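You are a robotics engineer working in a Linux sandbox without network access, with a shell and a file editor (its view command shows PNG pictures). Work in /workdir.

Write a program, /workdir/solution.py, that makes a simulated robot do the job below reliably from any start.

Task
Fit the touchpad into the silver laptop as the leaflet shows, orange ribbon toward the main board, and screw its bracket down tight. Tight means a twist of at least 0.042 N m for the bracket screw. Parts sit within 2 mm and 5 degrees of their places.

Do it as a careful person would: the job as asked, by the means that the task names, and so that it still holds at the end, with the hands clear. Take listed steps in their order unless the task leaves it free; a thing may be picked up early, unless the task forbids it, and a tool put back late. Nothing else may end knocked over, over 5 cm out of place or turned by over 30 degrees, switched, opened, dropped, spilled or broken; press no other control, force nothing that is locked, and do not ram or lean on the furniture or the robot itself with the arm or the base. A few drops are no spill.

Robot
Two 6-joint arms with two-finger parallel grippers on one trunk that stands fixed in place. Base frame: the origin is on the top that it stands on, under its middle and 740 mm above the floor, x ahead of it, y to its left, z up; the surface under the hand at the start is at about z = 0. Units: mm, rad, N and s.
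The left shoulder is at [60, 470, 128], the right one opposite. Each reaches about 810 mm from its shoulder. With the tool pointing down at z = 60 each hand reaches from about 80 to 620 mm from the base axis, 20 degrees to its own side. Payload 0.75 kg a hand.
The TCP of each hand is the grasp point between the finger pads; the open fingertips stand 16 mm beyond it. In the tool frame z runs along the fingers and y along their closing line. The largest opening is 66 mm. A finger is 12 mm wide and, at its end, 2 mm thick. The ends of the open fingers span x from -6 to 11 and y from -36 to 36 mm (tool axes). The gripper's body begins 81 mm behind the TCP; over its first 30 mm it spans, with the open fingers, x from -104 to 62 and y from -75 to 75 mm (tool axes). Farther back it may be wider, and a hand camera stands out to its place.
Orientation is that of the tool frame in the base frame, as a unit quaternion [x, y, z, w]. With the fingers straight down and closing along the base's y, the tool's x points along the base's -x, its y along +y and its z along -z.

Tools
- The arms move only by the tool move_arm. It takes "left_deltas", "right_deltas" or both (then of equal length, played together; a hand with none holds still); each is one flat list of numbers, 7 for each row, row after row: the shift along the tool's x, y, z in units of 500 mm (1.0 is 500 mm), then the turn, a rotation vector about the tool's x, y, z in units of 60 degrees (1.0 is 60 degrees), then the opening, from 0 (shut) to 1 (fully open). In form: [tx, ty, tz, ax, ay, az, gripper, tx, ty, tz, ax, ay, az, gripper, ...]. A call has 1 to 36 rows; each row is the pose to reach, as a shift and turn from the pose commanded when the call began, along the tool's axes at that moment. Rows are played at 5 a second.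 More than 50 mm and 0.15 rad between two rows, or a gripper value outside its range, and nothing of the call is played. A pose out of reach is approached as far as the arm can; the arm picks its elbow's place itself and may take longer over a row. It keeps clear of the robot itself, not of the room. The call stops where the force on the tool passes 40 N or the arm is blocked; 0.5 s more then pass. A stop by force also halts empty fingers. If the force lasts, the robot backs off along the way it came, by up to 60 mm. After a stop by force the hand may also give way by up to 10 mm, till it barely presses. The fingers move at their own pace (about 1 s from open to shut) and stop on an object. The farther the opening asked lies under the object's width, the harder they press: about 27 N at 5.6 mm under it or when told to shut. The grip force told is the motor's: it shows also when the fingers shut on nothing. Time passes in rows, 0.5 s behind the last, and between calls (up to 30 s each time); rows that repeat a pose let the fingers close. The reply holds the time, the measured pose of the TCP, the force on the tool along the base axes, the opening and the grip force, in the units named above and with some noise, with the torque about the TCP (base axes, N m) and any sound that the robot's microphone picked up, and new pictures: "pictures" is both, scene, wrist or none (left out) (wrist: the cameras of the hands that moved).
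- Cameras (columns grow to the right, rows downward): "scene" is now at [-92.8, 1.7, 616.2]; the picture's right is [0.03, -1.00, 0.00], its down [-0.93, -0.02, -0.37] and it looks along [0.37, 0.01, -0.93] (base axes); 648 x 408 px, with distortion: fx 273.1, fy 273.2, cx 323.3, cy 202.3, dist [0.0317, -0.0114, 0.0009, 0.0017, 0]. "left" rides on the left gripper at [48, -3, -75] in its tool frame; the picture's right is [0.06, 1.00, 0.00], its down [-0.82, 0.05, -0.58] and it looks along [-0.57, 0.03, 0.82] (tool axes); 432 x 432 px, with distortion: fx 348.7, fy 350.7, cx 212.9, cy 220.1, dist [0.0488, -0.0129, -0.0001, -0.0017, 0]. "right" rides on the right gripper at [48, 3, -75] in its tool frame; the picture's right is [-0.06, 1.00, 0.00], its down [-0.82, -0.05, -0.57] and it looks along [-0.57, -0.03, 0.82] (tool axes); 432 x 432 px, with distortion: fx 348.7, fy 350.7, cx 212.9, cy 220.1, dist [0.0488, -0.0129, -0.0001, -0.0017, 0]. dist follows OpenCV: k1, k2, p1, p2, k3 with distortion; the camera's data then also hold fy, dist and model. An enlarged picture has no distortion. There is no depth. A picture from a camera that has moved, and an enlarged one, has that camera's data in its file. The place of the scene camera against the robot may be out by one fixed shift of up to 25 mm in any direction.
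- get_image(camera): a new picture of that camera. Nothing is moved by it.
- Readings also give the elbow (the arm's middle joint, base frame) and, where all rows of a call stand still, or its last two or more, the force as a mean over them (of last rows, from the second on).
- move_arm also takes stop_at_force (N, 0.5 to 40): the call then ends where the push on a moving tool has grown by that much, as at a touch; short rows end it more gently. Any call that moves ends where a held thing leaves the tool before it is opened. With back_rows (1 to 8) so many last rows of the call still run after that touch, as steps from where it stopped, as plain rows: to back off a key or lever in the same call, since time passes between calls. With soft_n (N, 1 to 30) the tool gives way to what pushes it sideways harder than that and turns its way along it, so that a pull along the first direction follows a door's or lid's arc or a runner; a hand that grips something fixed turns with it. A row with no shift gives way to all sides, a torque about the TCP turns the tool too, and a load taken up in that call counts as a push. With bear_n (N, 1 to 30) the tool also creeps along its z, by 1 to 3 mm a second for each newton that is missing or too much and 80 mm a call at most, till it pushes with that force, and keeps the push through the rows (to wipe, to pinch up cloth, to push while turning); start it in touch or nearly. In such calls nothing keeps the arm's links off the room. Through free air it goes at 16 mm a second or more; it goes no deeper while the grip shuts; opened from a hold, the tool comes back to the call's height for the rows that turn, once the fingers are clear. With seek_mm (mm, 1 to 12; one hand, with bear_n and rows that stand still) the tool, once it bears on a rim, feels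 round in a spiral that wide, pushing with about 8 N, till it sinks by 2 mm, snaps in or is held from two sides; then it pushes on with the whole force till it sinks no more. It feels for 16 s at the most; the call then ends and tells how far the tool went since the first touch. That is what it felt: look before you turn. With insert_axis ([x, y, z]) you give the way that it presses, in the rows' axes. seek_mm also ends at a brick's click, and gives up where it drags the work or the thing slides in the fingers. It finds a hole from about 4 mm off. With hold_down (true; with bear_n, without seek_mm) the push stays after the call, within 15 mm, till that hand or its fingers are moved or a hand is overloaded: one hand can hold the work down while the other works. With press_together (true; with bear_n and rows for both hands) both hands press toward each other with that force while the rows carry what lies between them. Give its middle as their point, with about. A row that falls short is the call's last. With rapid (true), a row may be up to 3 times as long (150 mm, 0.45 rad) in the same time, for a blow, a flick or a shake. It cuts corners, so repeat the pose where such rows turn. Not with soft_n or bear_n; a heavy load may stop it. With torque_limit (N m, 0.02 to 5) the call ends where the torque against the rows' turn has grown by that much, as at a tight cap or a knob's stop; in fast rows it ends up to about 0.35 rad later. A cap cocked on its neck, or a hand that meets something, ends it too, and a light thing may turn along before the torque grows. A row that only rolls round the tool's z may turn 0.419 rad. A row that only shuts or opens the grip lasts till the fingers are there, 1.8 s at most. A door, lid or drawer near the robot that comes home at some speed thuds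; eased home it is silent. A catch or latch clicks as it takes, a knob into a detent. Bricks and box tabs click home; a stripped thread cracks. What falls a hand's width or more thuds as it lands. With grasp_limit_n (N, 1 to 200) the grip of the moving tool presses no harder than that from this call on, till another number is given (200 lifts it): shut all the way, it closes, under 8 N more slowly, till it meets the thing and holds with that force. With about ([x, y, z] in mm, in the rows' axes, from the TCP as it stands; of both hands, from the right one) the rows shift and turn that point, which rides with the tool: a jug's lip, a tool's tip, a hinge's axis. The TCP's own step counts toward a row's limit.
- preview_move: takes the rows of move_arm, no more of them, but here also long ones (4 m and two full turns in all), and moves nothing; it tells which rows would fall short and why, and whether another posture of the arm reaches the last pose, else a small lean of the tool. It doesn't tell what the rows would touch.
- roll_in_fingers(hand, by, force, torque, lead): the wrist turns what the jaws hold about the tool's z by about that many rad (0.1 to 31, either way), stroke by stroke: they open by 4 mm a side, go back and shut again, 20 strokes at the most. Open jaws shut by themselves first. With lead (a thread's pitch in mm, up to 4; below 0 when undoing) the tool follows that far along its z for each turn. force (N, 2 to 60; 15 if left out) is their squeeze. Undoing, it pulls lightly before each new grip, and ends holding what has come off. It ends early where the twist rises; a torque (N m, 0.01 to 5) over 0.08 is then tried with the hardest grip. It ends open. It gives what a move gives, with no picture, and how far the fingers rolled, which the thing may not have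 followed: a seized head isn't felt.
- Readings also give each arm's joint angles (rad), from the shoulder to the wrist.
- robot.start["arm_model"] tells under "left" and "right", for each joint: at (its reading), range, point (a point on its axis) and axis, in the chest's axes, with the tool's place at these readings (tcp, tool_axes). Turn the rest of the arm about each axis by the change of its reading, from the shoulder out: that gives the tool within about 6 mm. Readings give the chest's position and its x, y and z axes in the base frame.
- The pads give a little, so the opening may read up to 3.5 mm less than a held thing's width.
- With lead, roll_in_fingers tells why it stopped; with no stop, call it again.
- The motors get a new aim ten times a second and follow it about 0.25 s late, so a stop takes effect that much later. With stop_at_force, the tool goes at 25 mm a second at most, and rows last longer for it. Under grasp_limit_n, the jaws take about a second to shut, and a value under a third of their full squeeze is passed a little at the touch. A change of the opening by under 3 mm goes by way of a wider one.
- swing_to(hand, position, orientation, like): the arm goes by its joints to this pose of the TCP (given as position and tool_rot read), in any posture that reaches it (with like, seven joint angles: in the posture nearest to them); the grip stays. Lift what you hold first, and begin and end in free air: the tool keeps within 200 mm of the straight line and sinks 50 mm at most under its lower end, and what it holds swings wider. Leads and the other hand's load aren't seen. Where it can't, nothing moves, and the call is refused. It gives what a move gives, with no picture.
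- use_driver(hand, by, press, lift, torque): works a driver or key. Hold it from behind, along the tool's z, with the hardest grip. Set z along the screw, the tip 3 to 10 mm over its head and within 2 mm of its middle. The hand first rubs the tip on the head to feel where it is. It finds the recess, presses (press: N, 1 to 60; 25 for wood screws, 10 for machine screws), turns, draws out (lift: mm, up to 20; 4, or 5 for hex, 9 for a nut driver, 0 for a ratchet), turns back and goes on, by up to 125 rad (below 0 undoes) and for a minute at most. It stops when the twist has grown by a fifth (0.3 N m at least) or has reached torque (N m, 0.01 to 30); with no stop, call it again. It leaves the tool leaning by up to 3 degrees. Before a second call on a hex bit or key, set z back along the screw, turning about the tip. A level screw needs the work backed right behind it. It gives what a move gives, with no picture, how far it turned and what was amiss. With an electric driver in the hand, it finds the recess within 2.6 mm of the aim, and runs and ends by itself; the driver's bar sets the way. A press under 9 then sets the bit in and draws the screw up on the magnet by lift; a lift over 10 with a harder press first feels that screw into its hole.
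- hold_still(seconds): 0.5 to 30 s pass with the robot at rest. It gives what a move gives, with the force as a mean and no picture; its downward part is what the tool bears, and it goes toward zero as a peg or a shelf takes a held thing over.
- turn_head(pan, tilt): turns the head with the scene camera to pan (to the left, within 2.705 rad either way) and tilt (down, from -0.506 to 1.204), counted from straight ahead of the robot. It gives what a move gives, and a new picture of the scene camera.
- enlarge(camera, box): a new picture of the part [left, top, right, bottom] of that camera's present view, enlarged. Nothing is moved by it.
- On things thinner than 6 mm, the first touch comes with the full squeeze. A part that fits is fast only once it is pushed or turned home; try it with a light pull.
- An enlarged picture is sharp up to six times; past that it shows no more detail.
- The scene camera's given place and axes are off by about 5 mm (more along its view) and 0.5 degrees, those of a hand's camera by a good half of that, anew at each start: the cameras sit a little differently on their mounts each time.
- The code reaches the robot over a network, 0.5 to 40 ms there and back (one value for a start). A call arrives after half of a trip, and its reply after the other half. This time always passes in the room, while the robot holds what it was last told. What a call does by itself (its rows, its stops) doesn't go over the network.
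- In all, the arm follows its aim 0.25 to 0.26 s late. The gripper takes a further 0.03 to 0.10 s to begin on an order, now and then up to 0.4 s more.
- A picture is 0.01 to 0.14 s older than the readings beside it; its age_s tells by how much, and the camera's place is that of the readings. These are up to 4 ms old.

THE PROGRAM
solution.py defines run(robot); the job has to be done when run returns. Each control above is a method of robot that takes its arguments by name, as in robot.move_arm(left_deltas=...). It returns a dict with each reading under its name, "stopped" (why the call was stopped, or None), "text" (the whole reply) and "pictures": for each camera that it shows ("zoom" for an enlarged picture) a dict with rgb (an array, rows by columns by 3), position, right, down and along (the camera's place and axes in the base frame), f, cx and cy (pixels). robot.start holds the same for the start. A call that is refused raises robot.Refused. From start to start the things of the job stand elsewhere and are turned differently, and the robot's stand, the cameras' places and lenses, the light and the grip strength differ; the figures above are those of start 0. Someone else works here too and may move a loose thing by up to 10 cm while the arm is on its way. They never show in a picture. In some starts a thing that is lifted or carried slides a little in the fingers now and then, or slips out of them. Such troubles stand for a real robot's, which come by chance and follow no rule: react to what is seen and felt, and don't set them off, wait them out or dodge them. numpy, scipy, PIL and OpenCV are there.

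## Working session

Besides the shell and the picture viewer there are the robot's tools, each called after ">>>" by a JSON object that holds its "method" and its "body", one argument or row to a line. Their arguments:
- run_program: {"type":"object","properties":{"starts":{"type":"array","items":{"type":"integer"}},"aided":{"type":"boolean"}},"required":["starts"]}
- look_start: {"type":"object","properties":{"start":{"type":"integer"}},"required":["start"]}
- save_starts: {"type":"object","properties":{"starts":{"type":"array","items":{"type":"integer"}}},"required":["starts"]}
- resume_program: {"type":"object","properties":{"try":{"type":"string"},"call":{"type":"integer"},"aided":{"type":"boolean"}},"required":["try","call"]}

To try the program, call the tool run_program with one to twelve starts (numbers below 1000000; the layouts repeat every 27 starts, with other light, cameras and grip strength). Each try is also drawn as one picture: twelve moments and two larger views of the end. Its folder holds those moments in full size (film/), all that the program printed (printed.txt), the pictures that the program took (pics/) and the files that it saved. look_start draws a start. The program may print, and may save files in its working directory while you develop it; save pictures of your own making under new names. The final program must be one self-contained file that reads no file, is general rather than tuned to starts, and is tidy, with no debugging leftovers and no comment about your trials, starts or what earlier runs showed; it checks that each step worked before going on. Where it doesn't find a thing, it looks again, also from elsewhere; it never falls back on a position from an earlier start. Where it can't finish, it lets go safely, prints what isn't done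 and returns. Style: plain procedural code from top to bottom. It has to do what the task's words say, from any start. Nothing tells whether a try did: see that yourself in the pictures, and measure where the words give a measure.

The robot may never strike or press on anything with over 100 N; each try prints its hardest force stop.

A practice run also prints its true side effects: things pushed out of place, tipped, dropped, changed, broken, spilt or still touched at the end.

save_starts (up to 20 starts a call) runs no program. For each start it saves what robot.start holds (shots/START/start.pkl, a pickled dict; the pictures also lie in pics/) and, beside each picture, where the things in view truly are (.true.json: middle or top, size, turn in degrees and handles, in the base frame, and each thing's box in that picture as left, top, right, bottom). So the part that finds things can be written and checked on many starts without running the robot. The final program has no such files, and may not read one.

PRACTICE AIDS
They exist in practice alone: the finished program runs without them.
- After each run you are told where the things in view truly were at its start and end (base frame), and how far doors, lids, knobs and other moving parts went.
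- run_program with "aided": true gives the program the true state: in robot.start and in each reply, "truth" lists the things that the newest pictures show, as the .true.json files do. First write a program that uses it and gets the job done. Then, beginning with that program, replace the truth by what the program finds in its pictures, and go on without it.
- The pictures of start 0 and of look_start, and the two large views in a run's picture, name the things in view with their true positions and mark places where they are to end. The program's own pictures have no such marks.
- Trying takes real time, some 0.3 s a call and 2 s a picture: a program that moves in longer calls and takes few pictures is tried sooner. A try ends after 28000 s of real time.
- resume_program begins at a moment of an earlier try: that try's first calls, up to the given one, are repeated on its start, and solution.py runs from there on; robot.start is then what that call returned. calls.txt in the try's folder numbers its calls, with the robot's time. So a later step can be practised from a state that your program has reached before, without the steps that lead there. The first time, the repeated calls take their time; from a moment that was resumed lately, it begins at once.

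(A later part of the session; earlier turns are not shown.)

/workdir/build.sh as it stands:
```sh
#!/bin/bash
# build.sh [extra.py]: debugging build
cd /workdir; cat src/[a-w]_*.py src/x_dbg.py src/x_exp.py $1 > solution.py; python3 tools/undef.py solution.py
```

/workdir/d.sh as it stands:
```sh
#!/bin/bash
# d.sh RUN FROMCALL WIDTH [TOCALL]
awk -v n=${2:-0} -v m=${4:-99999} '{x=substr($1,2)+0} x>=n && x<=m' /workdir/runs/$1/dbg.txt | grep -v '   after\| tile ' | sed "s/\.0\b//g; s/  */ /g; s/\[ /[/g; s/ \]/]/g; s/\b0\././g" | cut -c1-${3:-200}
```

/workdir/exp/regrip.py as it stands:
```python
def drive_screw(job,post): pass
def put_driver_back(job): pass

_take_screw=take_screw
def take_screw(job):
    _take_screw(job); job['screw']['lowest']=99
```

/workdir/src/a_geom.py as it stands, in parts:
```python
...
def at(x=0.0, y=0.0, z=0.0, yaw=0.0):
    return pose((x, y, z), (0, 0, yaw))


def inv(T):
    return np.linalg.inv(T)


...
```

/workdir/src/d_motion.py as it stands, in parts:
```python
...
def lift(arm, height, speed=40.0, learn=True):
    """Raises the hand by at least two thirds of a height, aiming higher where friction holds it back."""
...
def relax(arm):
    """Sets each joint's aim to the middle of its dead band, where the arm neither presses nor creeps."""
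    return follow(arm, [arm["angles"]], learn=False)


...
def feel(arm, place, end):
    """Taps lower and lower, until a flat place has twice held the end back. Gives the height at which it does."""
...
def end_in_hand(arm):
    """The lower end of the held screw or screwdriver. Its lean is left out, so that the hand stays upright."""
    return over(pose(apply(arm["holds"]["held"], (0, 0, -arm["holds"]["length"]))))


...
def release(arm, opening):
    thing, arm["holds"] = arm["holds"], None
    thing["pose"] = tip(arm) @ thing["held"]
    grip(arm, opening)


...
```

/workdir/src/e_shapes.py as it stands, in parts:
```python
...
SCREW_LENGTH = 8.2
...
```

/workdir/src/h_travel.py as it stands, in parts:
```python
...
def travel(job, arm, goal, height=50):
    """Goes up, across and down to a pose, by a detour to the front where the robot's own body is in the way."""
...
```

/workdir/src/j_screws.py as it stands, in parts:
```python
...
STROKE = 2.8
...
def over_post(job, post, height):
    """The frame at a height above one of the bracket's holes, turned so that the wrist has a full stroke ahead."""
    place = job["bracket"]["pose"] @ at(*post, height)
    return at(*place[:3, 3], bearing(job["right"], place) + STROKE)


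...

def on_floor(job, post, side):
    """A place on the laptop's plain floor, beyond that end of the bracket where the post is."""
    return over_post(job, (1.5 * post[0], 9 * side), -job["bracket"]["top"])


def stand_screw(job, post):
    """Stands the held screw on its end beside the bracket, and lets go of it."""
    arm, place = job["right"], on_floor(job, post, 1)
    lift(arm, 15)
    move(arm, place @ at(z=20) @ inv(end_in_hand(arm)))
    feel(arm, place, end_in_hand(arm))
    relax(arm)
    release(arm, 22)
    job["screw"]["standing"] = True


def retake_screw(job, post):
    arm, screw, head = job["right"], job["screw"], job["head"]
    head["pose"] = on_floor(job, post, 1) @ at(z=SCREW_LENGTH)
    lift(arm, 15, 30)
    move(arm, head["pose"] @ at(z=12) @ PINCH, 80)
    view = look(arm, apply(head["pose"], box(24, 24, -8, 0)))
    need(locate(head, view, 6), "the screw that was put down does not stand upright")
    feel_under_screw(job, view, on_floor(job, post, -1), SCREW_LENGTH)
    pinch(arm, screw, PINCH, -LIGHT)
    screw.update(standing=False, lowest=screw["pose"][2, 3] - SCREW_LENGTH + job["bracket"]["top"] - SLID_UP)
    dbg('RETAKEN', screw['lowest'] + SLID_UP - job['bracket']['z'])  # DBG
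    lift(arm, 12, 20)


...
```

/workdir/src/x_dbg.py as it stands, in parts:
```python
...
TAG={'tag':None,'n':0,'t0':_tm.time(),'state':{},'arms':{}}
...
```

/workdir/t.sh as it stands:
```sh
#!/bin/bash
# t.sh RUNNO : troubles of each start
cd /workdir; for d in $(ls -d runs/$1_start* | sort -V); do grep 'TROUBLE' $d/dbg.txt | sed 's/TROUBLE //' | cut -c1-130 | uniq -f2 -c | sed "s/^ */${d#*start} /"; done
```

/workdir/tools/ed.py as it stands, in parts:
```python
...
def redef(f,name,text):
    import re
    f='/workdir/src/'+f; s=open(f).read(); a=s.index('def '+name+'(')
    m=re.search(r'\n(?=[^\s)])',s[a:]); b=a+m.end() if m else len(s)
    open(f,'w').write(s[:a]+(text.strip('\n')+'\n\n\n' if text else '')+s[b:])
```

>>> {"method": "run_program", "body": {
  "starts": [114,115,116,117,118,119,120,121],
  "aided": true
}}

```text
start 114: the program ran to its end; ended at 430 s after 509 calls; force stops 0; side effects: none; picture: runs/090_start114/film.png
truly, at the start (base frame, mm): green touchpad middle [129.0, 315.0, 14.0], turned -88.0 degrees; touchpad bracket middle [39.0, 317.0, 16.0], turned -93.0 degrees; small screwdriver middle [231.0, -271.0, 76.0], turned -111.0 degrees; leaflet middle [479.0, -70.0, 133.0], turned -91.0 degrees; screwdriver stand middle [231.0, -270.0, 23.0], turned -111.0 degrees; silver laptop middle [208.0, 30.0, 10.0], turned -90.0 degrees; duct tape middle [530.0, -390.0, 24.0], turned -90.0 degrees; parts board middle [84.0, 316.0, 6.0], turned -91.0 degrees; mug middle [520.0, 430.0, 48.0], turned 60.0 degrees; blue drive carton middle [250.0, -560.0, 9.0], turned -95.0 degrees; screw rack middle [39.0, -210.0, 7.0], turned -94.0 degrees
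truly, at the end (base frame, mm): green touchpad middle [139.0, 30.0, 11.0], turned -90.0 degrees; touchpad bracket middle [139.0, 30.0, 18.0], turned -90.0 degrees; bracket screw middle [155.0, 126.0, 12.0], turned -129.0 degrees; small screwdriver middle [231.0, -271.0, 76.0], turned -111.0 degrees; screwdriver stand middle [231.0, -270.0, 23.0], turned -111.0 degrees; mug middle [520.0, 430.0, 48.0], turned 60.0 degrees; duct tape middle [530.0, -390.0, 24.0], turned -90.0 degrees; leaflet middle [479.0, -70.0, 133.0], turned -91.0 degrees; parts board middle [84.0, 316.0, 6.0], turned -91.0 degrees; blue drive carton middle [250.0, -560.0, 9.0], turned -95.0 degrees; silver laptop middle [208.0, 30.0, 10.0], turned -90.0 degrees; screw rack middle [39.0, -210.0, 7.0], turned -94.0 degrees; green memory carton middle [110.0, -570.0, 9.0], turned -86.0 degrees
Trouble: the screw has slid up between the fingers.
Trouble: the fingers did not get hold of the screw.
Trouble: the screw that was put down does not stand upright.
Trouble: the screw that was put down does not stand upright.
Trouble: the screw that was put down does not stand upright.
Trouble: the screw that was put down does not stand upright.
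Trouble: the screw that was put down does not stand upright.
Trouble: the screw that was put down does not stand upright.
Trouble: the screw that was put down does not stand upright.
Trouble: the screw that was put down does not stand upright.
Trouble: the screw that was put down does not stand upright.
Trouble: the screw that was put down does not stand upright.
Stopped, because the screw that was put down does not stand upright. Not done: set screw 1, check screw 1, set screw 2, check screw 2, set screw 3, check screw 3, set screw 4, check screw 4, tighten screw 1, tighten screw 2, tighten screw 3, tighten screw 4, put the screwdriver back, take the hands clear.

start 115: the program ran to its end; ended at 416 s after 451 calls; force stops 0; side effects: none; picture: runs/090_start115/film.png
truly, at the start (base frame, mm): green touchpad middle [253.0, 315.0, 14.0], turned -90.0 degrees; touchpad bracket middle [163.0, 320.0, 16.0], turned -95.0 degrees; leaflet middle [473.0, 48.0, 133.0], turned -89.0 degrees; silver laptop middle [208.0, 30.0, 10.0], turned -90.0 degrees; small screwdriver middle [188.0, -292.0, 76.0], turned -87.0 degrees; screwdriver stand middle [188.0, -291.0, 23.0], turned -87.0 degrees; parts board middle [208.0, 317.0, 6.0], turned -93.0 degrees; duct tape middle [530.0, -390.0, 24.0], turned -90.0 degrees; screw rack middle [14.0, -232.0, 7.0], turned -89.0 degrees; mug middle [520.0, 430.0, 48.0], turned 60.0 degrees
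truly, at the end (base frame, mm): green touchpad middle [139.0, 30.0, 11.0], turned -90.0 degrees; touchpad bracket middle [139.0, 30.0, 18.0], turned -90.0 degrees; bracket screw middle [127.0, 88.0, 17.0], turned 133.0 degrees; small screwdriver middle [188.0, -292.0, 76.0], turned -87.0 degrees; screwdriver stand middle [188.0, -291.0, 23.0], turned -87.0 degrees; parts board middle [208.0, 317.0, 6.0], turned -93.0 degrees; mug middle [520.0, 430.0, 48.0], turned 60.0 degrees; leaflet middle [473.0, 48.0, 133.0], turned -89.0 degrees; blue drive carton middle [250.0, -560.0, 9.0], turned -95.0 degrees; duct tape middle [530.0, -390.0, 24.0], turned -90.0 degrees; silver laptop middle [208.0, 30.0, 10.0], turned -90.0 degrees; screw rack middle [14.0, -231.0, 7.0], turned -89.0 degrees; green memory carton middle [110.0, -570.0, 9.0], turned -86.0 degrees
Trouble: the screw has slid up between the fingers.
Trouble: a screw does not stand upright in its hole.
Trouble: a screw does not stand upright in its hole.
Trouble: a screw does not stand upright in its hole.
Trouble: a screw does not stand upright in its hole.
Trouble: a screw does not stand upright in its hole.
Trouble: a screw does not stand upright in its hole.
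Trouble: a screw does not stand upright in its hole.
Trouble: a screw does not stand upright in its hole.
Trouble: a screw does not stand upright in its hole.
Trouble: a screw does not stand upright in its hole.
Trouble: a screw does not stand upright in its hole.
Trouble: a screw does not stand upright in its hole.
Stopped, because a screw does not stand upright in its hole. Not done: check screw 1, set screw 2, check screw 2, set screw 3, check screw 3, set screw 4, check screw 4, tighten screw 1, tighten screw 2, tighten screw 3, tighten screw 4, put the screwdriver back, take the hands clear.

start 116: the program ran to its end; ended at 552 s after 658 calls; force stops 0; side effects: none; picture: runs/090_start116/film.png
truly, at the start (base frame, mm): green touchpad middle [266.0, 309.0, 14.0], turned -95.0 degrees; touchpad bracket middle [177.0, 321.0, 16.0], turned -100.0 degrees; small screwdriver middle [308.0, -276.0, 76.0], turned -83.0 degrees; leaflet middle [491.0, -6.0, 133.0], turned -96.0 degrees; silver laptop middle [208.0, 30.0, 10.0], turned -90.0 degrees; screwdriver stand middle [307.0, -276.0, 23.0], turned -83.0 degrees; parts board middle [222.0, 315.0, 6.0], turned -98.0 degrees; screw rack middle [146.0, -264.0, 7.0], turned -51.0 degrees; duct tape middle [530.0, -390.0, 24.0], turned -90.0 degrees; mug middle [520.0, 430.0, 48.0], turned 60.0 degrees
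truly, at the end (base frame, mm): green touchpad middle [139.0, 30.0, 11.0], turned -90.0 degrees; touchpad bracket middle [139.0, 30.0, 18.0], turned -90.0 degrees; bracket screw middle [150.0, 118.0, 12.0], turned 91.0 degrees; small screwdriver middle [308.0, -276.0, 76.0], turned -83.0 degrees; screwdriver stand middle [307.0, -276.0, 23.0], turned -83.0 degrees; parts board middle [222.0, 315.0, 6.0], turned -98.0 degrees; screw rack middle [146.0, -264.0, 7.0], turned -51.0 degrees; mug middle [520.0, 430.0, 48.0], turned 60.0 degrees; duct tape middle [530.0, -390.0, 24.0], turned -90.0 degrees; blue drive carton middle [250.0, -560.0, 9.0], turned -95.0 degrees; silver laptop middle [208.0, 30.0, 10.0], turned -90.0 degrees; leaflet middle [491.0, -6.0, 133.0], turned -96.0 degrees; green memory carton middle [110.0, -570.0, 9.0], turned -86.0 degrees
Trouble: the screw has slid up between the fingers.
Trouble: the fingers did not get hold of the screw.
Trouble: the fingers did not get hold of the screw.
Trouble: the screw that was put down does not stand upright.
Trouble: the screw that was put down does not stand upright.
Trouble: the screw that was put down does not stand upright.
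Trouble: the screw that was put down does not stand upright.
Trouble: the screw that was put down does not stand upright.
Trouble: the screw that was put down does not stand upright.
Trouble: the screw that was put down does not stand upright.
Trouble: the screw that was put down does not stand upright.
Trouble: the screw that was put down does not stand upright.
Stopped, because the screw that was put down does not stand upright. Not done: set screw 1, check screw 1, set screw 2, check screw 2, set screw 3, check screw 3, set screw 4, check screw 4, tighten screw 1, tighten screw 2, tighten screw 3, tighten screw 4, put the screwdriver back, take the hands clear.

start 117: the program ran to its end; ended at 519 s after 576 calls; force stops 0; side effects: none; picture: runs/090_start117/film.png
truly, at the start (base frame, mm): green touchpad middle [321.0, 299.0, 14.0], turned -97.0 degrees; touchpad bracket middle [232.0, 314.0, 16.0], turned -102.0 degrees; small screwdriver middle [329.0, -265.0, 76.0], turned -128.0 degrees; leaflet middle [522.0, 4.0, 133.0], turned -89.0 degrees; silver laptop middle [208.0, 30.0, 10.0], turned -90.0 degrees; screwdriver stand middle [329.0, -264.0, 23.0], turned -128.0 degrees; parts board middle [276.0, 306.0, 6.0], turned -100.0 degrees; screw rack middle [135.0, -255.0, 7.0], turned -71.0 degrees; duct tape middle [530.0, -390.0, 24.0], turned -90.0 degrees; mug middle [520.0, 430.0, 48.0], turned 60.0 degrees; blue drive carton middle [250.0, -560.0, 9.0], turned -95.0 degrees
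truly, at the end (base frame, mm): green touchpad middle [139.0, 30.0, 11.0], turned -90.0 degrees; touchpad bracket middle [139.0, 30.0, 18.0], turned -90.0 degrees; bracket screw middle [145.0, 112.0, 13.0], turned -1.0 degrees; small screwdriver middle [329.0, -265.0, 76.0], turned -128.0 degrees; screwdriver stand middle [329.0, -264.0, 23.0], turned -128.0 degrees; parts board middle [276.0, 306.0, 6.0], turned -100.0 degrees; screw rack middle [135.0, -255.0, 7.0], turned -71.0 degrees; mug middle [520.0, 430.0, 48.0], turned 60.0 degrees; duct tape middle [530.0, -390.0, 24.0], turned -90.0 degrees; blue drive carton middle [250.0, -560.0, 9.0], turned -95.0 degrees; silver laptop middle [208.0, 30.0, 10.0], turned -90.0 degrees; leaflet middle [522.0, 4.0, 133.0], turned -89.0 degrees; green memory carton middle [110.0, -570.0, 9.0], turned -86.0 degrees
Trouble: the screw has slid up between the fingers.
Trouble: the fingers did not get hold of the screw.
Trouble: the screw that was put down does not stand upright.
Trouble: the screw that was put down does not stand upright.
Trouble: the screw that was put down does not stand upright.
Trouble: the screw that was put down does not stand upright.
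Trouble: the screw that was put down does not stand upright.
Trouble: the screw that was put down does not stand upright.
Trouble: the screw that was put down does not stand upright.
Trouble: the screw that was put down does not stand upright.
Trouble: the screw that was put down does not stand upright.
Trouble: the screw that was put down does not stand upright.
Stopped, because the screw that was put down does not stand upright. Not done: set screw 1, check screw 1, set screw 2, check screw 2, set screw 3, check screw 3, set screw 4, check screw 4, tighten screw 1, tighten screw 2, tighten screw 3, tighten screw 4, put the screwdriver back, take the hands clear.

start 118: the program ran to its end; ended at 1590 s after 1866 calls; force stops 0; side effects: none; picture: runs/090_start118/film.png
truly, at the start (base frame, mm): green touchpad middle [184.0, 296.0, 14.0], turned -89.0 degrees; touchpad bracket middle [94.0, 298.0, 16.0], turned -94.0 degrees; small screwdriver middle [206.0, -233.0, 76.0], turned -70.0 degrees; mug middle [520.0, 430.0, 48.0], turned 60.0 degrees; leaflet middle [446.0, 51.0, 133.0], turned -91.0 degrees; silver laptop middle [208.0, 30.0, 10.0], turned -90.0 degrees; screwdriver stand middle [205.0, -233.0, 23.0], turned -70.0 degrees; parts board middle [139.0, 297.0, 6.0], turned -92.0 degrees; screw rack middle [40.0, -134.0, 7.0], turned -97.0 degrees
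truly, at the end (base frame, mm): green touchpad middle [139.0, 28.0, 11.0], turned -90.0 degrees; touchpad bracket middle [139.0, 28.0, 18.0], turned -90.0 degrees; bracket screw middle [157.0, 126.0, 12.0], turned 171.0 degrees; small screwdriver middle [206.0, -233.0, 76.0], turned -70.0 degrees; screwdriver stand middle [205.0, -233.0, 23.0], turned -70.0 degrees; parts board middle [139.0, 297.0, 6.0], turned -92.0 degrees; mug middle [520.0, 430.0, 48.0], turned 60.0 degrees; leaflet middle [446.0, 51.0, 133.0], turned -91.0 degrees; duct tape middle [530.0, -390.0, 24.0], turned -90.0 degrees; blue drive carton middle [250.0, -560.0, 9.0], turned -95.0 degrees; silver laptop middle [208.0, 28.0, 10.0], turned -90.0 degrees; screw rack middle [40.0, -133.0, 7.0], turned -97.0 degrees; green memory carton middle [110.0, -570.0, 9.0], turned -86.0 degrees
Trouble: the screw has slid up between the fingers.
Trouble: the fingers did not get hold of the screw.
Trouble: the fingers did not get hold of the screw.
Trouble: the fingers did not get hold of the screw.
Trouble: the screw has slid up between the fingers.
Trouble: the screw has slid up between the fingers.
Trouble: the fingers did not get hold of the screw.
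Trouble: the fingers did not get hold of the screw.
Trouble: the screw that was put down does not stand upright.
Trouble: the screw that was put down does not stand upright.
Trouble: the screw that was put down does not stand upright.
Trouble: the screw that was put down does not stand upright.
Trouble: the screw that was put down does not stand upright.
Trouble: the screw that was put down does not stand upright.
Trouble: the screw that was put down does not stand upright.
Trouble: the screw that was put down does not stand upright.
Trouble: the screw that was put down does not stand upright.
Stopped, because the screw that was put down does not stand upright. Not done: set screw 3, check screw 3, set screw 4, check screw 4, tighten screw 1, tighten screw 2, tighten screw 3, tighten screw 4, put the screwdriver back, take the hands clear.

start 119: the program ran to its end; ended at 2943 s after 3487 calls; force stops 0; side effects: none; picture: runs/090_start119/film.png
truly, at the start (base frame, mm): green touchpad middle [280.0, 360.0, 14.0], turned -52.0 degrees; touchpad bracket middle [206.0, 308.0, 16.0], turned -57.0 degrees; small screwdriver middle [305.0, -241.0, 76.0], turned -86.0 degrees; leaflet middle [468.0, -51.0, 133.0], turned -87.0 degrees; silver laptop middle [208.0, 30.0, 10.0], turned -90.0 degrees; screwdriver stand middle [304.0, -240.0, 23.0], turned -86.0 degrees; parts board middle [243.0, 334.0, 6.0], turned -55.0 degrees; duct tape middle [530.0, -390.0, 24.0], turned -90.0 degrees; screw rack middle [22.0, -252.0, 7.0], turned -63.0 degrees; mug middle [520.0, 430.0, 48.0], turned 60.0 degrees
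truly, at the end (base frame, mm): green touchpad middle [139.0, 30.0, 11.0], turned -90.0 degrees; touchpad bracket middle [139.0, 29.0, 18.0], turned -90.0 degrees; bracket screw middle [156.0, 119.0, 13.0], turned 102.0 degrees; small screwdriver middle [305.0, -241.0, 76.0], turned -86.0 degrees; screwdriver stand middle [304.0, -240.0, 23.0], turned -86.0 degrees; parts board middle [243.0, 334.0, 6.0], turned -55.0 degrees; mug middle [520.0, 430.0, 48.0], turned 60.0 degrees; leaflet middle [468.0, -51.0, 133.0], turned -87.0 degrees; duct tape middle [530.0, -390.0, 24.0], turned -90.0 degrees; screw rack middle [21.0, -252.0, 7.0], turned -63.0 degrees; blue drive carton middle [250.0, -560.0, 9.0], turned -95.0 degrees; silver laptop middle [208.0, 29.0, 10.0], turned -90.0 degrees; green memory carton middle [110.0, -570.0, 9.0], turned -86.0 degrees
Trouble: the screw has slid up between the fingers.
Trouble: the fingers did not get hold of the screw.
Trouble: the fingers did not get hold of the screw.
Trouble: the fingers did not get hold of the screw.
Trouble: the fingers did not get hold of the screw.
Trouble: the fingers did not get hold of the screw.
Trouble: the fingers did not get hold of the screw.
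Trouble: the hand felt nothing firm under it.
Trouble: the fingers did not get hold of the screw.
Trouble: the fingers did not get hold of the screw.
Trouble: the fingers did not get hold of the screw.
Trouble: the fingers did not get hold of the screw.
Stopped, because the fingers did not get hold of the screw. Not done: set screw 1, check screw 1, set screw 2, check screw 2, set screw 3, check screw 3, set screw 4, check screw 4, tighten screw 1, tighten screw 2, tighten screw 3, tighten screw 4, put the screwdriver back, take the hands clear.

start 120: the program ran to its end; ended at 251 s after 250 calls; force stops 0; side effects: none; picture: runs/090_start120/film.png
truly, at the start (base frame, mm): green touchpad middle [304.0, 349.0, 14.0], turned -111.0 degrees; touchpad bracket middle [222.0, 386.0, 16.0], turned -116.0 degrees; small screwdriver middle [213.0, -288.0, 76.0], turned -100.0 degrees; leaflet middle [466.0, -65.0, 133.0], turned -88.0 degrees; silver laptop middle [208.0, 30.0, 10.0], turned -90.0 degrees; screwdriver stand middle [212.0, -287.0, 23.0], turned -100.0 degrees; parts board middle [263.0, 368.0, 6.0], turned -114.0 degrees; screw rack middle [100.0, -294.0, 7.0], turned -113.0 degrees; mug middle [520.0, 430.0, 48.0], turned 60.0 degrees; duct tape middle [530.0, -390.0, 24.0], turned -90.0 degrees
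truly, at the end (base frame, mm): green touchpad middle [139.0, 30.0, 11.0], turned -90.0 degrees; touchpad bracket middle [139.0, 30.0, 18.0], turned -90.0 degrees; bracket screw middle [153.0, 122.0, 12.0], turned 76.0 degrees; small screwdriver middle [213.0, -288.0, 76.0], turned -100.0 degrees; screwdriver stand middle [212.0, -287.0, 23.0], turned -100.0 degrees; parts board middle [263.0, 368.0, 6.0], turned -114.0 degrees; screw rack middle [100.0, -294.0, 7.0], turned -113.0 degrees; mug middle [520.0, 430.0, 48.0], turned 60.0 degrees; leaflet middle [466.0, -65.0, 133.0], turned -88.0 degrees; duct tape middle [530.0, -390.0, 24.0], turned -90.0 degrees; blue drive carton middle [250.0, -560.0, 9.0], turned -95.0 degrees; silver laptop middle [208.0, 30.0, 10.0], turned -90.0 degrees; green memory carton middle [110.0, -570.0, 9.0], turned -86.0 degrees
truly, parts that move: flat brown box left side turns from 90 (shut) to 0 (open) degrees: 0 at the start, 0 to 0 on the way, 0 at the end
Trouble: the screw has slid up between the fingers.
Trouble: the screw that was put down does not stand upright.
Trouble: the screw that was put down does not stand upright.
Trouble: the screw that was put down does not stand upright.
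Trouble: the screw that was put down does not stand upright.
Trouble: the screw that was put down does not stand upright.
Trouble: the screw that was put down does not stand upright.
Trouble: the screw that was put down does not stand upright.
Trouble: the screw that was put down does not stand upright.
Trouble: the screw that was put down does not stand upright.
Trouble: the screw that was put down does not stand upright.
Trouble: the screw that was put down does not stand upright.
Stopped, because the screw that was put down does not stand upright. Not done: set screw 1, check screw 1, set screw 2, check screw 2, set screw 3, check screw 3, set screw 4, check screw 4, tighten screw 1, tighten screw 2, tighten screw 3, tighten screw 4, put the screwdriver back, take the hands clear.

start 121: the program ran to its end; ended at 1205 s after 1234 calls; force stops 0; side effects: none; picture: runs/090_start121/film.png
truly, at the start (base frame, mm): green touchpad middle [286.0, 302.0, 14.0], turned -106.0 degrees; touchpad bracket middle [202.0, 332.0, 16.0], turned -111.0 degrees; leaflet middle [486.0, -61.0, 133.0], turned -93.0 degrees; small screwdriver middle [255.0, -228.0, 76.0], turned -93.0 degrees; silver laptop middle [208.0, 30.0, 10.0], turned -90.0 degrees; screwdriver stand middle [254.0, -227.0, 23.0], turned -93.0 degrees; screw rack middle [95.0, -284.0, 7.0], turned -84.0 degrees; parts board middle [244.0, 317.0, 6.0], turned -109.0 degrees; duct tape middle [530.0, -390.0, 24.0], turned -90.0 degrees; mug middle [520.0, 430.0, 48.0], turned 60.0 degrees
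truly, at the end (base frame, mm): green touchpad middle [139.0, 29.0, 11.0], turned -90.0 degrees; touchpad bracket middle [139.0, 29.0, 18.0], turned -90.0 degrees; bracket screw middle [153.0, -29.0, 17.0], turned -178.0 degrees; bracket screw middle [125.0, -29.0, 17.0], turned -171.0 degrees; small screwdriver middle [255.0, -228.0, 76.0], turned -93.0 degrees; parts board middle [244.0, 317.0, 6.0], turned -109.0 degrees; screwdriver stand middle [254.0, -227.0, 23.0], turned -93.0 degrees; screw rack middle [95.0, -284.0, 7.0], turned -84.0 degrees; mug middle [520.0, 430.0, 48.0], turned 60.0 degrees; duct tape middle [530.0, -390.0, 24.0], turned -90.0 degrees; blue drive carton middle [250.0, -560.0, 9.0], turned -95.0 degrees; leaflet middle [486.0, -61.0, 133.0], turned -93.0 degrees; silver laptop middle [208.0, 29.0, 10.0], turned -90.0 degrees; green memory carton middle [110.0, -570.0, 9.0], turned -86.0 degrees
truly, parts that move: flat brown box left side turns from 90 (shut) to 0 (open) degrees: 0 at the start, 0 to 0 on the way, 0 at the end; flat brown box left back ear turns from 90 (shut) to 0 (open) degrees: 0 at the start, 0 to 0 on the way, 0 at the end; flat brown box left lid wing turns from 90 (shut) to 0 (open) degrees: 0 at the start, 0 to 0 on the way, 0 at the end
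Trouble: the screw has slid up between the fingers.
Trouble: the fingers did not get hold of the screw.
Trouble: the fingers did not get hold of the screw.
Trouble: the fingers did not get hold of the screw.
Trouble: the screw has slid up between the fingers.
Trouble: the screw has slid up between the fingers.
Trouble: the fingers did not get hold of the screw.
Trouble: the screw has slid up between the fingers.
The touchpad and its bracket are in, and the four screws are tight.
```

```bash
cd /workdir; ./t.sh 090; grep -c STARTED runs/090*/dbg.txt; grep -h -B1 RETAKEN runs/090*/dbg.txt | grep -v '^--' | paste - - | cut -c1-150
```

```text
114 1 [176 160s] set_screw the screw has slid up between the fingers
114 1 [459 381s] set_screw the fingers did not get hold of the screw
114 10 [464 385s] set_screw the screw that was put down does not stand upright
115 1 [183 171s] set_screw the screw has slid up between the fingers
115 12 [423 396s] check_screw a screw does not stand upright in its hole
116 1 [178 163s] set_screw the screw has slid up between the fingers
116 2 [397 337s] set_screw the fingers did not get hold of the screw
116 9 [616 508s] set_screw the screw that was put down does not stand upright
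117 1 [195 180s] set_screw the screw has slid up between the fingers
117 1 [524 460s] set_screw the fingers did not get hold of the screw
117 10 [529 465s] set_screw the screw that was put down does not stand upright
118 1 [210 188s] set_screw the screw has slid up between the fingers
118 3 [460 390s] set_screw the fingers did not get hold of the screw
118 2 [1146 967s] set_screw the screw has slid up between the fingers
118 2 [1570 1356s] set_screw the fingers did not get hold of the screw
118 9 [1827 1550s] set_screw the screw that was put down does not stand upright
119 1 [192 175s] set_screw the screw has slid up between the fingers
119 6 [523 454s] set_screw the fingers did not get hold of the screw
119 1 [2171 1846s] set_screw the hand felt nothing firm under it
119 4 [2500 2121s] set_screw the fingers did not get hold of the screw
120 1 [183 171s] set_screw the screw has slid up between the fingers
120 11 [198 193s] set_screw the screw that was put down does not stand upright
121 1 [175 166s] set_screw the screw has slid up between the fingers
121 3 [350 312s] set_screw the fingers did not get hold of the screw
121 2 [811 720s] set_screw the screw has slid up between the fingers
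121 1 [1095 997s] set_screw the fingers did not get hold of the screw
121 1 [1180 1116s] set_screw the screw has slid up between the fingers
runs/090_start114/dbg.txt:0
runs/090_start115/dbg.txt:0
runs/090_start116/dbg.txt:0
runs/090_start117/dbg.txt:0
runs/090_start118/dbg.txt:2
runs/090_start119/dbg.txt:0
runs/090_start120/dbg.txt:0
runs/090_start121/dbg.txt:4
[398 354s] pinch 5.7 [-0.49  0.37 -0.64]  t0 [150, 118, 13] y55 t2	[398 354s] RETAKEN 0.57
[1067 863s] pinch 5.5 [ 0.28  0.32 -0.54]  t0 [149, 116, 13] y51 t0	[1067 863s] RETAKEN 0.63
[1207 1026s] pinch 5.5 [ 0.89 -0.37 -0.35]  t0 [147, -56, 13] y-174 t0	[1207 1026s] RETAKEN -0.1
[755 631s] pinch 5.7 [ 1.   -0.25  1.47]  t0 [148, 118, 13] y76 t0	[755 631s] RETAKEN 1.53
[862 773s] pinch 5.7 [-1.04 -0.04  0.05]  t0 [149, -55, 13] y75 t0	[862 773s] RETAKEN 0.45
[1121 1026s] pinch 5.7 [-0.54  0.09 -0.03]  t0 [146, 115, 13] y81 t0	[1121 1026s] RETAKEN 1.38
[1207 1156s] pinch 5.5 [ 0.96 -0.55  0.06]  t0 [148, -56, 13] y80 t1	[1207 1156s] RETAKEN 0.71
```

```bash
cd /workdir; cp old/final_083.py solution.py; ./d.sh 090_start114 176 150 | head -32; echo; ./d.sh 090_start120 183 150 199; echo; ./d.sh 090_start115 398 150 424; echo;  ./d.sh 090_start121 811 150 863
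```

```text
[176 160s] tap .41 [.62 .41 1.36] .7 .15
[176 160s] TROUBLE set_screw the screw has slid up between the fingers
[180 166s] tap -4 [.85 -1.02 6.34] .2 .8
[181 169s] tap -4 [-.17 .57 5.26] -.1 .86
[182 171s] tap -4 [.25 .53 4.85] .4 .59
[183 174s] tap 1 [.06 1.97 .94] 1.2 .46
[184 176s] tap .66 [-.26 .6 .86] 2 .24
[190 181s] locate screw's head .81 1 [-.34 .17 .01 . -. -.] @ [134.66 124.82 17.51]
[191 184s] tap -4 [1.84 1.44 9.97] 3.9 .93
[192 186s] tap -4 [-2.72 .59 4.46] 3.9 .53
[193 189s] tap 1 [-1.22 -1.23 2.1] 7 .13
[194 191s] tap -.5 [-.48 .49 1.93] 5.7 .32
[196 195s] tap -1.5 [1.12 -.53 -2.3] 1.1 .26
[221 213s] unsettled [-.37 -.28 -.09]
[246 231s] unsettled [1.51 -2.23 -8.7]
[271 249s] unsettled [-.5 1.17 4.79]
[285 258s] locate screw .02 0 [3.62 .52 . . . .] @ [138.74 126.09 19.43]
[310 275s] locate screw .02 0 [-2.02 -2.01 . . . .] @ [133.09 123.56 19.43]
[335 294s] unsettled [.31 .17 -2.81]
[360 312s] unsettled [-.18 -.3 2.7]
[374 321s] locate screw .28 .35 [-2.89 6.24 . . . .] @ [132.22 131.8 19.43]
[399 340s] unsettled [1.51 -.55 -9.02]
[421 355s] locate screw .24 0 [-.14 -.27 . . . .] @ [134.98 125.3 19.43]
[438 366s] locate screw .26 0 [.54 -.27 . . . .] @ [135.65 125.29 19.43]
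[458 380s] locate screw .24 0 [-.81 -.27 . . . .] @ [134.31 125.3 19.43]
[459 381s] TROUBLE set_screw the fingers did not get hold of the screw
[460 382s] STOP ['right hand out of reach, approached as far as the arm can: row 2 (row 2: the arm is stretched; short by 5 mm and 0 rad)'] [134.47 12
[460 382s] SHORT LIFT 15 9.13
[464 385s] locate screw's head .22 0 [-2.66 5.38 . . . .] @ [132.33 130.02 17.5]
[464 385s] TROUBLE set_screw the screw that was put down does not stand upright
[468 388s] locate screw's head .14 0 [.16 6.31 . . . .] @ [135.16 130.95 17.5]
[468 388s] TROUBLE set_screw the screw that was put down does not stand upright

[183 171s] tap 2.62 [.43 .83 -1.13] 2.4 .35
[183 171s] TROUBLE set_screw the screw has slid up between the fingers
[187 177s] tap -4 [.22 .4 3.54] -.2 .29
[188 179s] tap 1 [-.33 .1 -1.82] 1.3 .3
[189 182s] tap 3.42 [-1.67 .51 -1.99] 2.8 .26
[190 184s] tap 3.59 [-.63 -.31 -2.32] 8.7 .39
[191 187s] tap 3.92 [-.51 .28 -2.11] 4.6 .24
[194 190s] SHORT LIFT 15 6.94
[196 192s] STOP ['right hand out of reach, approached as far as the arm can: row 1 (row 1: joint 2 at its end (1 is at the shoulder); short by 3 mm an
[198 193s] locate screw's head .7 .67 [4.85 5.19 -. -. -. .] @ [146.13 127.22 17.5]
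[198 193s] TROUBLE set_screw the screw that was put down does not stand upright
[199 195s] SHORT LIFT 15 13.94

[398 354s] pinch 5.7 [-.49 .37 -.64] t0 [150, 118, 13] y55 t2
[398 354s] RETAKEN .57
[406 359s] locate screw 1 .24 [.06 .12 . -. . -.] @ [137.77 90.57 36.81]
[406 359s] locate screw .84 .65 [1.01 1.97 . -. -. -.] @ [138.72 92.42 36.82]
[406 359s] held [4.7 -.03 -2.42] [124, 84, 32] y53 t24
[406 359s] locate hole .78 .98 [-1.64 -1.65 -. . -. .] @ [138.77 95.67 14.6]
[407 362s] tap -4 [.99 3.22 15.66] -.4 2.04
[408 364s] tap -4 [.99 1.41 5.65] -.8 .27
[409 367s] tap -4 [-.6 -.5 4.1] -.8 .32
[410 370s] tap 1 [-.35 .3 1.41] .2 .92
[411 372s] tap .19 [-.25 -.05 1.43] 1.8 .84
[412 374s] tap 1.9 [-.75 -.82 -.66] -1.6 1.23
[413 377s] tap 1.9 [-.45 -.38 -1.63] .1 1.09
[413 377s] sunk [-.45 -.38 -1.63] [124, 87, 17] y53 t23
[414 378s] pressed [-.35 -.24 -1.73] 1.43 [124, 87, 17] y53 t22
[416 379s] locate screw 1 1 [-.32 -.63 .01 -. -. .] @ [138.31 95.43 22.51]
[416 379s] held [3.99 -.02 -2.42] [124, 87, 17] y53 t22
[417 387s] rolled [4.03 .72 -1.71] 6 [127, 88, 17] y133 t46
[420 390s] STEP check screw 1 609
[423 396s] locate bracket .26 .94 [-.82 -.48 .14 .03 -.28 -.01] @ [153.97 38.92 14.74]
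[423 396s] locate screw's head .54 .64 [2.94 -1.12 . . -. -.] @ [142.55 95.73 20.3]
[423 396s] TROUBLE check_screw a screw does not stand upright in its hole

[811 720s] tap 1.31 [-.06 -.11 .31] 9.6 .22
[811 720s] TROUBLE set_screw the screw has slid up between the fingers
[813 721s] SHORT LIFT 15 7.57
[816 726s] tap -4 [-.16 .73 4.75] 2.8 .32
[817 729s] tap -4 [-.24 .02 4.56] 3.9 .19
[818 731s] tap 1 [-.1 -.72 -.39] 7 .24
[819 734s] tap 1.99 [.17 .45 -.76] 10.3 .31
[820 736s] tap 2.36 [.53 .72 -.63] 8.1 .12
[826 741s] locate screw's head .83 1 [.58 1.12 .01 . -. .] @ [151.14 -41.84 17.51]
[827 744s] tap -4 [.01 .05 4.55] 2.5 .19
[828 746s] tap 1 [.09 -.16 .56] 8.8 .14
[829 749s] tap 1.04 [.54 -.18 .58] 11.5 .07
[831 752s] tap -1.5 [-.3 .19 1.52] 3.9 .29
[837 756s] locate screw .9 1 [.12 -.09 -.03 -. -. .] @ [151.42 -41.72 18.05]
[844 760s] locate screw .9 1 [.11 .11 -.03 -. -. -.] @ [151.53 -41.62 18.01]
[854 767s] locate screw .9 1 [-.26 -.15 -.03 -. . -.] @ [151.27 -41.76 17.98]
[861 772s] locate screw .9 1 [.47 .01 -.03 -. -. .] @ [151.74 -41.75 17.95]
[862 773s] pinch 5.7 [-1.04 -.04 .05] t0 [149, -55, 13] y75 t0
[862 773s] RETAKEN .45
```

```bash
cd /workdir; python3 - <<'E'
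from tools.ed import *
redef('j_screws.py','on_floor','''
def on_floor(job, side):
    """One of two places on the laptop's plain floor, beyond the bracket's end that is nearer to the right arm."""
    return over_post(job, (100, 9 * side), -job["bracket"]["top"]) @ at(yaw=-STROKE)
''')
redef('j_screws.py','stand_screw','''
def stand_screw(job):
    """Stands the held screw on its end beside the bracket, and lets go of it."""
    arm = job["right"]
    place, end = on_floor(job, 1), end_in_hand(arm)
    lift(arm, 15)
    travel(job, arm, place @ at(z=15) @ inv(end), 35)
    feel(arm, place, end)
    relax(arm)
    release(arm, 22)
    job["screw"]["standing"] = True
    lift(arm, 15, 30)
''')
sub('j_screws.py','''def retake_screw(job, post):
''','''def retake_screw(job):
''','''on_floor(job, post, 1) @ at(z=SCREW_LENGTH)
    lift(arm, 15, 30)
''','''on_floor(job, 1) @ at(z=SCREW_LENGTH)
''','on_floor(job, post, -1)','on_floor(job, -1)','stand_screw(job, post)','stand_screw(job)','retake_screw(job, post)','retake_screw(job)')
E
cat >> exp/regrip.py <<'E'
class Enough(Exception): pass
_send=send
def send(*a,**k):
    if TAG['n']>850: raise Enough()
    return _send(*a,**k)
_run=run
def run(robot):
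    try: _run(robot)
    except Enough: print('ENOUGH')
_print=print
def print(*a,**k):
    if k or not str(a[0]).startswith('Trouble'): _print(*a,**k)
E
./build.sh exp/regrip.py
```

```text
(no output)
```

>>> {"method": "run_program", "body": {
  "starts": [114,115,117,120],
  "aided": true
}}

```text
start 114: the program ran to its end; ended at 734 s after 576 calls; force stops 0; side effects: none; picture: runs/091_start114/film.png
truly, at the start (base frame, mm): green touchpad middle [129.0, 315.0, 14.0], turned -88.0 degrees; touchpad bracket middle [39.0, 317.0, 16.0], turned -93.0 degrees; small screwdriver middle [231.0, -271.0, 76.0], turned -111.0 degrees; leaflet middle [479.0, -70.0, 133.0], turned -91.0 degrees; screwdriver stand middle [231.0, -270.0, 23.0], turned -111.0 degrees; silver laptop middle [208.0, 30.0, 10.0], turned -90.0 degrees; duct tape middle [530.0, -390.0, 24.0], turned -90.0 degrees; parts board middle [84.0, 316.0, 6.0], turned -91.0 degrees; mug middle [520.0, 430.0, 48.0], turned 60.0 degrees; blue drive carton middle [250.0, -560.0, 9.0], turned -95.0 degrees; screw rack middle [39.0, -210.0, 7.0], turned -94.0 degrees
truly, at the end (base frame, mm): green touchpad middle [139.0, 29.0, 11.0], turned -90.0 degrees; touchpad bracket middle [139.0, 29.0, 18.0], turned -90.0 degrees; bracket screw middle [153.0, -29.0, 17.0], turned 133.0 degrees; bracket screw middle [125.0, -29.0, 17.0], turned 126.0 degrees; small screwdriver middle [231.0, -271.0, 76.0], turned -111.0 degrees; screwdriver stand middle [231.0, -270.0, 23.0], turned -111.0 degrees; mug middle [520.0, 430.0, 48.0], turned 60.0 degrees; duct tape middle [530.0, -390.0, 24.0], turned -90.0 degrees; leaflet middle [479.0, -70.0, 133.0], turned -91.0 degrees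; parts board middle [84.0, 316.0, 6.0], turned -91.0 degrees; blue drive carton middle [250.0, -560.0, 9.0], turned -95.0 degrees; silver laptop middle [208.0, 29.0, 10.0], turned -90.0 degrees; screw rack middle [38.0, -209.0, 7.0], turned -94.0 degrees; green memory carton middle [110.0, -570.0, 9.0], turned -86.0 degrees
truly, parts that move: flat brown box left front ear turns from 90 (shut) to 0 (open) degrees: -0 at the start, -0 to -0 on the way, -0 at the end
The touchpad and its bracket are in, and the four screws are tight.

start 115: the program ran to its end; ended at 227 s after 242 calls; force stops 0; side effects: none; picture: runs/091_start115/film.png
truly, at the start (base frame, mm): green touchpad middle [253.0, 315.0, 14.0], turned -90.0 degrees; touchpad bracket middle [163.0, 320.0, 16.0], turned -95.0 degrees; leaflet middle [473.0, 48.0, 133.0], turned -89.0 degrees; silver laptop middle [208.0, 30.0, 10.0], turned -90.0 degrees; small screwdriver middle [188.0, -292.0, 76.0], turned -87.0 degrees; screwdriver stand middle [188.0, -291.0, 23.0], turned -87.0 degrees; parts board middle [208.0, 317.0, 6.0], turned -93.0 degrees; duct tape middle [530.0, -390.0, 24.0], turned -90.0 degrees; screw rack middle [14.0, -232.0, 7.0], turned -89.0 degrees; mug middle [520.0, 430.0, 48.0], turned 60.0 degrees
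truly, at the end (base frame, mm): green touchpad middle [139.0, 30.0, 11.0], turned -90.0 degrees; touchpad bracket middle [139.0, 30.0, 18.0], turned -90.0 degrees; bracket screw middle [149.0, -67.0, 12.0], turned -129.0 degrees; small screwdriver middle [188.0, -292.0, 76.0], turned -87.0 degrees; screwdriver stand middle [188.0, -291.0, 23.0], turned -87.0 degrees; parts board middle [208.0, 317.0, 6.0], turned -93.0 degrees; mug middle [520.0, 430.0, 48.0], turned 60.0 degrees; leaflet middle [473.0, 48.0, 133.0], turned -89.0 degrees; blue drive carton middle [250.0, -560.0, 9.0], turned -95.0 degrees; duct tape middle [530.0, -390.0, 24.0], turned -90.0 degrees; silver laptop middle [208.0, 30.0, 10.0], turned -90.0 degrees; screw rack middle [14.0, -231.0, 7.0], turned -89.0 degrees; green memory carton middle [110.0, -570.0, 9.0], turned -86.0 degrees
Stopped, because the screw that was put down does not stand upright. Not done: set screw 1, check screw 1, set screw 2, check screw 2, set screw 3, check screw 3, set screw 4, check screw 4, tighten screw 1, tighten screw 2, tighten screw 3, tighten screw 4, put the screwdriver back, take the hands clear.

start 117: the program ran to its end; ended at 742 s after 565 calls; force stops 0; side effects: none; picture: runs/091_start117/film.png
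truly, at the start (base frame, mm): green touchpad middle [321.0, 299.0, 14.0], turned -97.0 degrees; touchpad bracket middle [232.0, 314.0, 16.0], turned -102.0 degrees; small screwdriver middle [329.0, -265.0, 76.0], turned -128.0 degrees; leaflet middle [522.0, 4.0, 133.0], turned -89.0 degrees; silver laptop middle [208.0, 30.0, 10.0], turned -90.0 degrees; screwdriver stand middle [329.0, -264.0, 23.0], turned -128.0 degrees; parts board middle [276.0, 306.0, 6.0], turned -100.0 degrees; screw rack middle [135.0, -255.0, 7.0], turned -71.0 degrees; duct tape middle [530.0, -390.0, 24.0], turned -90.0 degrees; mug middle [520.0, 430.0, 48.0], turned 60.0 degrees; blue drive carton middle [250.0, -560.0, 9.0], turned -95.0 degrees
truly, at the end (base frame, mm): green touchpad middle [138.0, 26.0, 11.0], turned -89.0 degrees; touchpad bracket middle [138.0, 26.0, 18.0], turned -89.0 degrees; bracket screw middle [153.0, -31.0, 17.0], turned -175.0 degrees; bracket screw middle [125.0, -32.0, 17.0], turned -156.0 degrees; small screwdriver middle [329.0, -265.0, 76.0], turned -128.0 degrees; screwdriver stand middle [329.0, -264.0, 23.0], turned -128.0 degrees; parts board middle [276.0, 306.0, 6.0], turned -100.0 degrees; screw rack middle [136.0, -255.0, 7.0], turned -71.0 degrees; mug middle [520.0, 430.0, 48.0], turned 60.0 degrees; duct tape middle [530.0, -390.0, 24.0], turned -90.0 degrees; blue drive carton middle [250.0, -560.0, 9.0], turned -95.0 degrees; silver laptop middle [207.0, 27.0, 10.0], turned -89.0 degrees; leaflet middle [522.0, 4.0, 133.0], turned -89.0 degrees; green memory carton middle [110.0, -570.0, 9.0], turned -86.0 degrees
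truly, parts that move: flat brown box left side turns from 90 (shut) to 0 (open) degrees: 0 at the start, 0 to 0 on the way, 0 at the end; flat brown box left front ear turns from 90 (shut) to 0 (open) degrees: -0 at the start, -0 to -0 on the way, -0 at the end; flat brown box left back ear turns from 90 (shut) to 0 (open) degrees: 0 at the start, 0 to 0 on the way, 0 at the end
The touchpad and its bracket are in, and the four screws are tight.

start 120: the program ran to its end; ended at 788 s after 641 calls; force stops 0; side effects: none; picture: runs/091_start120/film.png
truly, at the start (base frame, mm): green touchpad middle [304.0, 349.0, 14.0], turned -111.0 degrees; touchpad bracket middle [222.0, 386.0, 16.0], turned -116.0 degrees; small screwdriver middle [213.0, -288.0, 76.0], turned -100.0 degrees; leaflet middle [466.0, -65.0, 133.0], turned -88.0 degrees; silver laptop middle [208.0, 30.0, 10.0], turned -90.0 degrees; screwdriver stand middle [212.0, -287.0, 23.0], turned -100.0 degrees; parts board middle [263.0, 368.0, 6.0], turned -114.0 degrees; screw rack middle [100.0, -294.0, 7.0], turned -113.0 degrees; mug middle [520.0, 430.0, 48.0], turned 60.0 degrees; duct tape middle [530.0, -390.0, 24.0], turned -90.0 degrees
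truly, at the end (base frame, mm): green touchpad middle [139.0, 28.0, 11.0], turned -90.0 degrees; touchpad bracket middle [139.0, 29.0, 18.0], turned -90.0 degrees; bracket screw middle [153.0, -29.0, 17.0], turned 134.0 degrees; bracket screw middle [125.0, -29.0, 17.0], turned 141.0 degrees; small screwdriver middle [213.0, -288.0, 76.0], turned -100.0 degrees; screwdriver stand middle [212.0, -287.0, 23.0], turned -100.0 degrees; parts board middle [263.0, 368.0, 6.0], turned -114.0 degrees; screw rack middle [101.0, -292.0, 7.0], turned -114.0 degrees; mug middle [520.0, 430.0, 48.0], turned 60.0 degrees; leaflet middle [466.0, -65.0, 133.0], turned -88.0 degrees; duct tape middle [530.0, -390.0, 24.0], turned -90.0 degrees; blue drive carton middle [250.0, -560.0, 9.0], turned -95.0 degrees; silver laptop middle [208.0, 29.0, 10.0], turned -90.0 degrees; green memory carton middle [110.0, -570.0, 9.0], turned -86.0 degrees
truly, parts that move: flat brown box left side turns from 90 (shut) to 0 (open) degrees: 0 at the start, 0 to 0 on the way, 0 at the end; flat brown box left back ear turns from 90 (shut) to 0 (open) degrees: 0 at the start, 0 to 0 on the way, 0 at the end; flat brown box left lid wing turns from 90 (shut) to 0 (open) degrees: 0 at the start, 0 to 0 on the way, 0 at the end
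The touchpad and its bracket are in, and the four screws are tight.
```

```bash
cd /workdir; cp old/final_083.py solution.py; ./t.sh 091; grep -c STARTED runs/091*/dbg.txt; grep -h -B1 RETAKEN runs/091*/dbg.txt | grep -v '^--' | paste - - | cut -c1-150
```

```text
114 4 [180 165s] set_screw the screw has slid up between the fingers
115 1 [189 174s] set_screw the screw has slid up between the fingers
115 11 [208 206s] set_screw the screw that was put down does not stand upright
117 1 [58 46s] fit_part the touchpad slipped out of the fingers
117 1 [206 189s] set_screw the screw has slid up between the fingers
117 1 [246 255s] set_screw the screw did not come to rest on its thread
117 3 [304 342s] set_screw the screw has slid up between the fingers
120 4 [213 192s] set_screw the screw has slid up between the fingers
runs/091_start114/dbg.txt:4
runs/091_start115/dbg.txt:0
runs/091_start117/dbg.txt:4
runs/091_start120/dbg.txt:4
[270 257s] pinch 5.7 [-0.13 -0.37 -0.54]  t0 [149, -69, 13] y-111 t0	[270 257s] RETAKEN 0.48
[364 400s] pinch 5.7 [-0.5   1.01 -0.15]  t0 [146, -73, 13] y-111 t3	[364 400s] RETAKEN 0.38
[454 538s] pinch 5.7 [-0.46 -0.37 -0.42]  t0 [150, -71, 13] y-112 t0	[454 538s] RETAKEN 0.52
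[552 687s] pinch 5.7 [-0.4  -0.39 -0.21]  t0 [149, -71, 13] y-114 t1	[552 687s] RETAKEN 0.62
[234 232s] pinch 5.6 [-0.57 -0.11 -0.29]  t0 [148, -71, 13] y-70 t1	[234 232s] RETAKEN -0.2
[346 396s] pinch 5.3 [-1.08 -0.57 -0.58]  t0 [147, -75, 13] y-63 t1	[346 396s] RETAKEN -0.15
[449 545s] pinch 5.9 [-0.77 -0.5  -0.02]  t0 [149, -73, 13] y-61 t1	[449 545s] RETAKEN -0.27
[537 690s] pinch 5.6 [ 0.04 -0.23 -0.18]  t0 [147, -74, 13] y-55 t0	[537 690s] RETAKEN -0.27
[252 244s] pinch 5.7 [-1.18 -0.39 -0.07]  t0 [148, -71, 13] y-135 t1	[252 244s] RETAKEN -0.21
[380 410s] pinch 5.7 [ 0.82 -0.42 -0.57]  t0 [146, -74, 13] y-118 t0	[380 410s] RETAKEN -0.18
[468 550s] pinch 6.0 [ 0.46 -0.23 -0.03]  t0 [148, -71, 13] y-116 t0	[468 550s] RETAKEN -0.17
[617 742s] pinch 6.0 [ 0.21 -0.07 -0.21]  t0 [145, -71, 13] y-117 t0	[617 742s] RETAKEN -0.36
```

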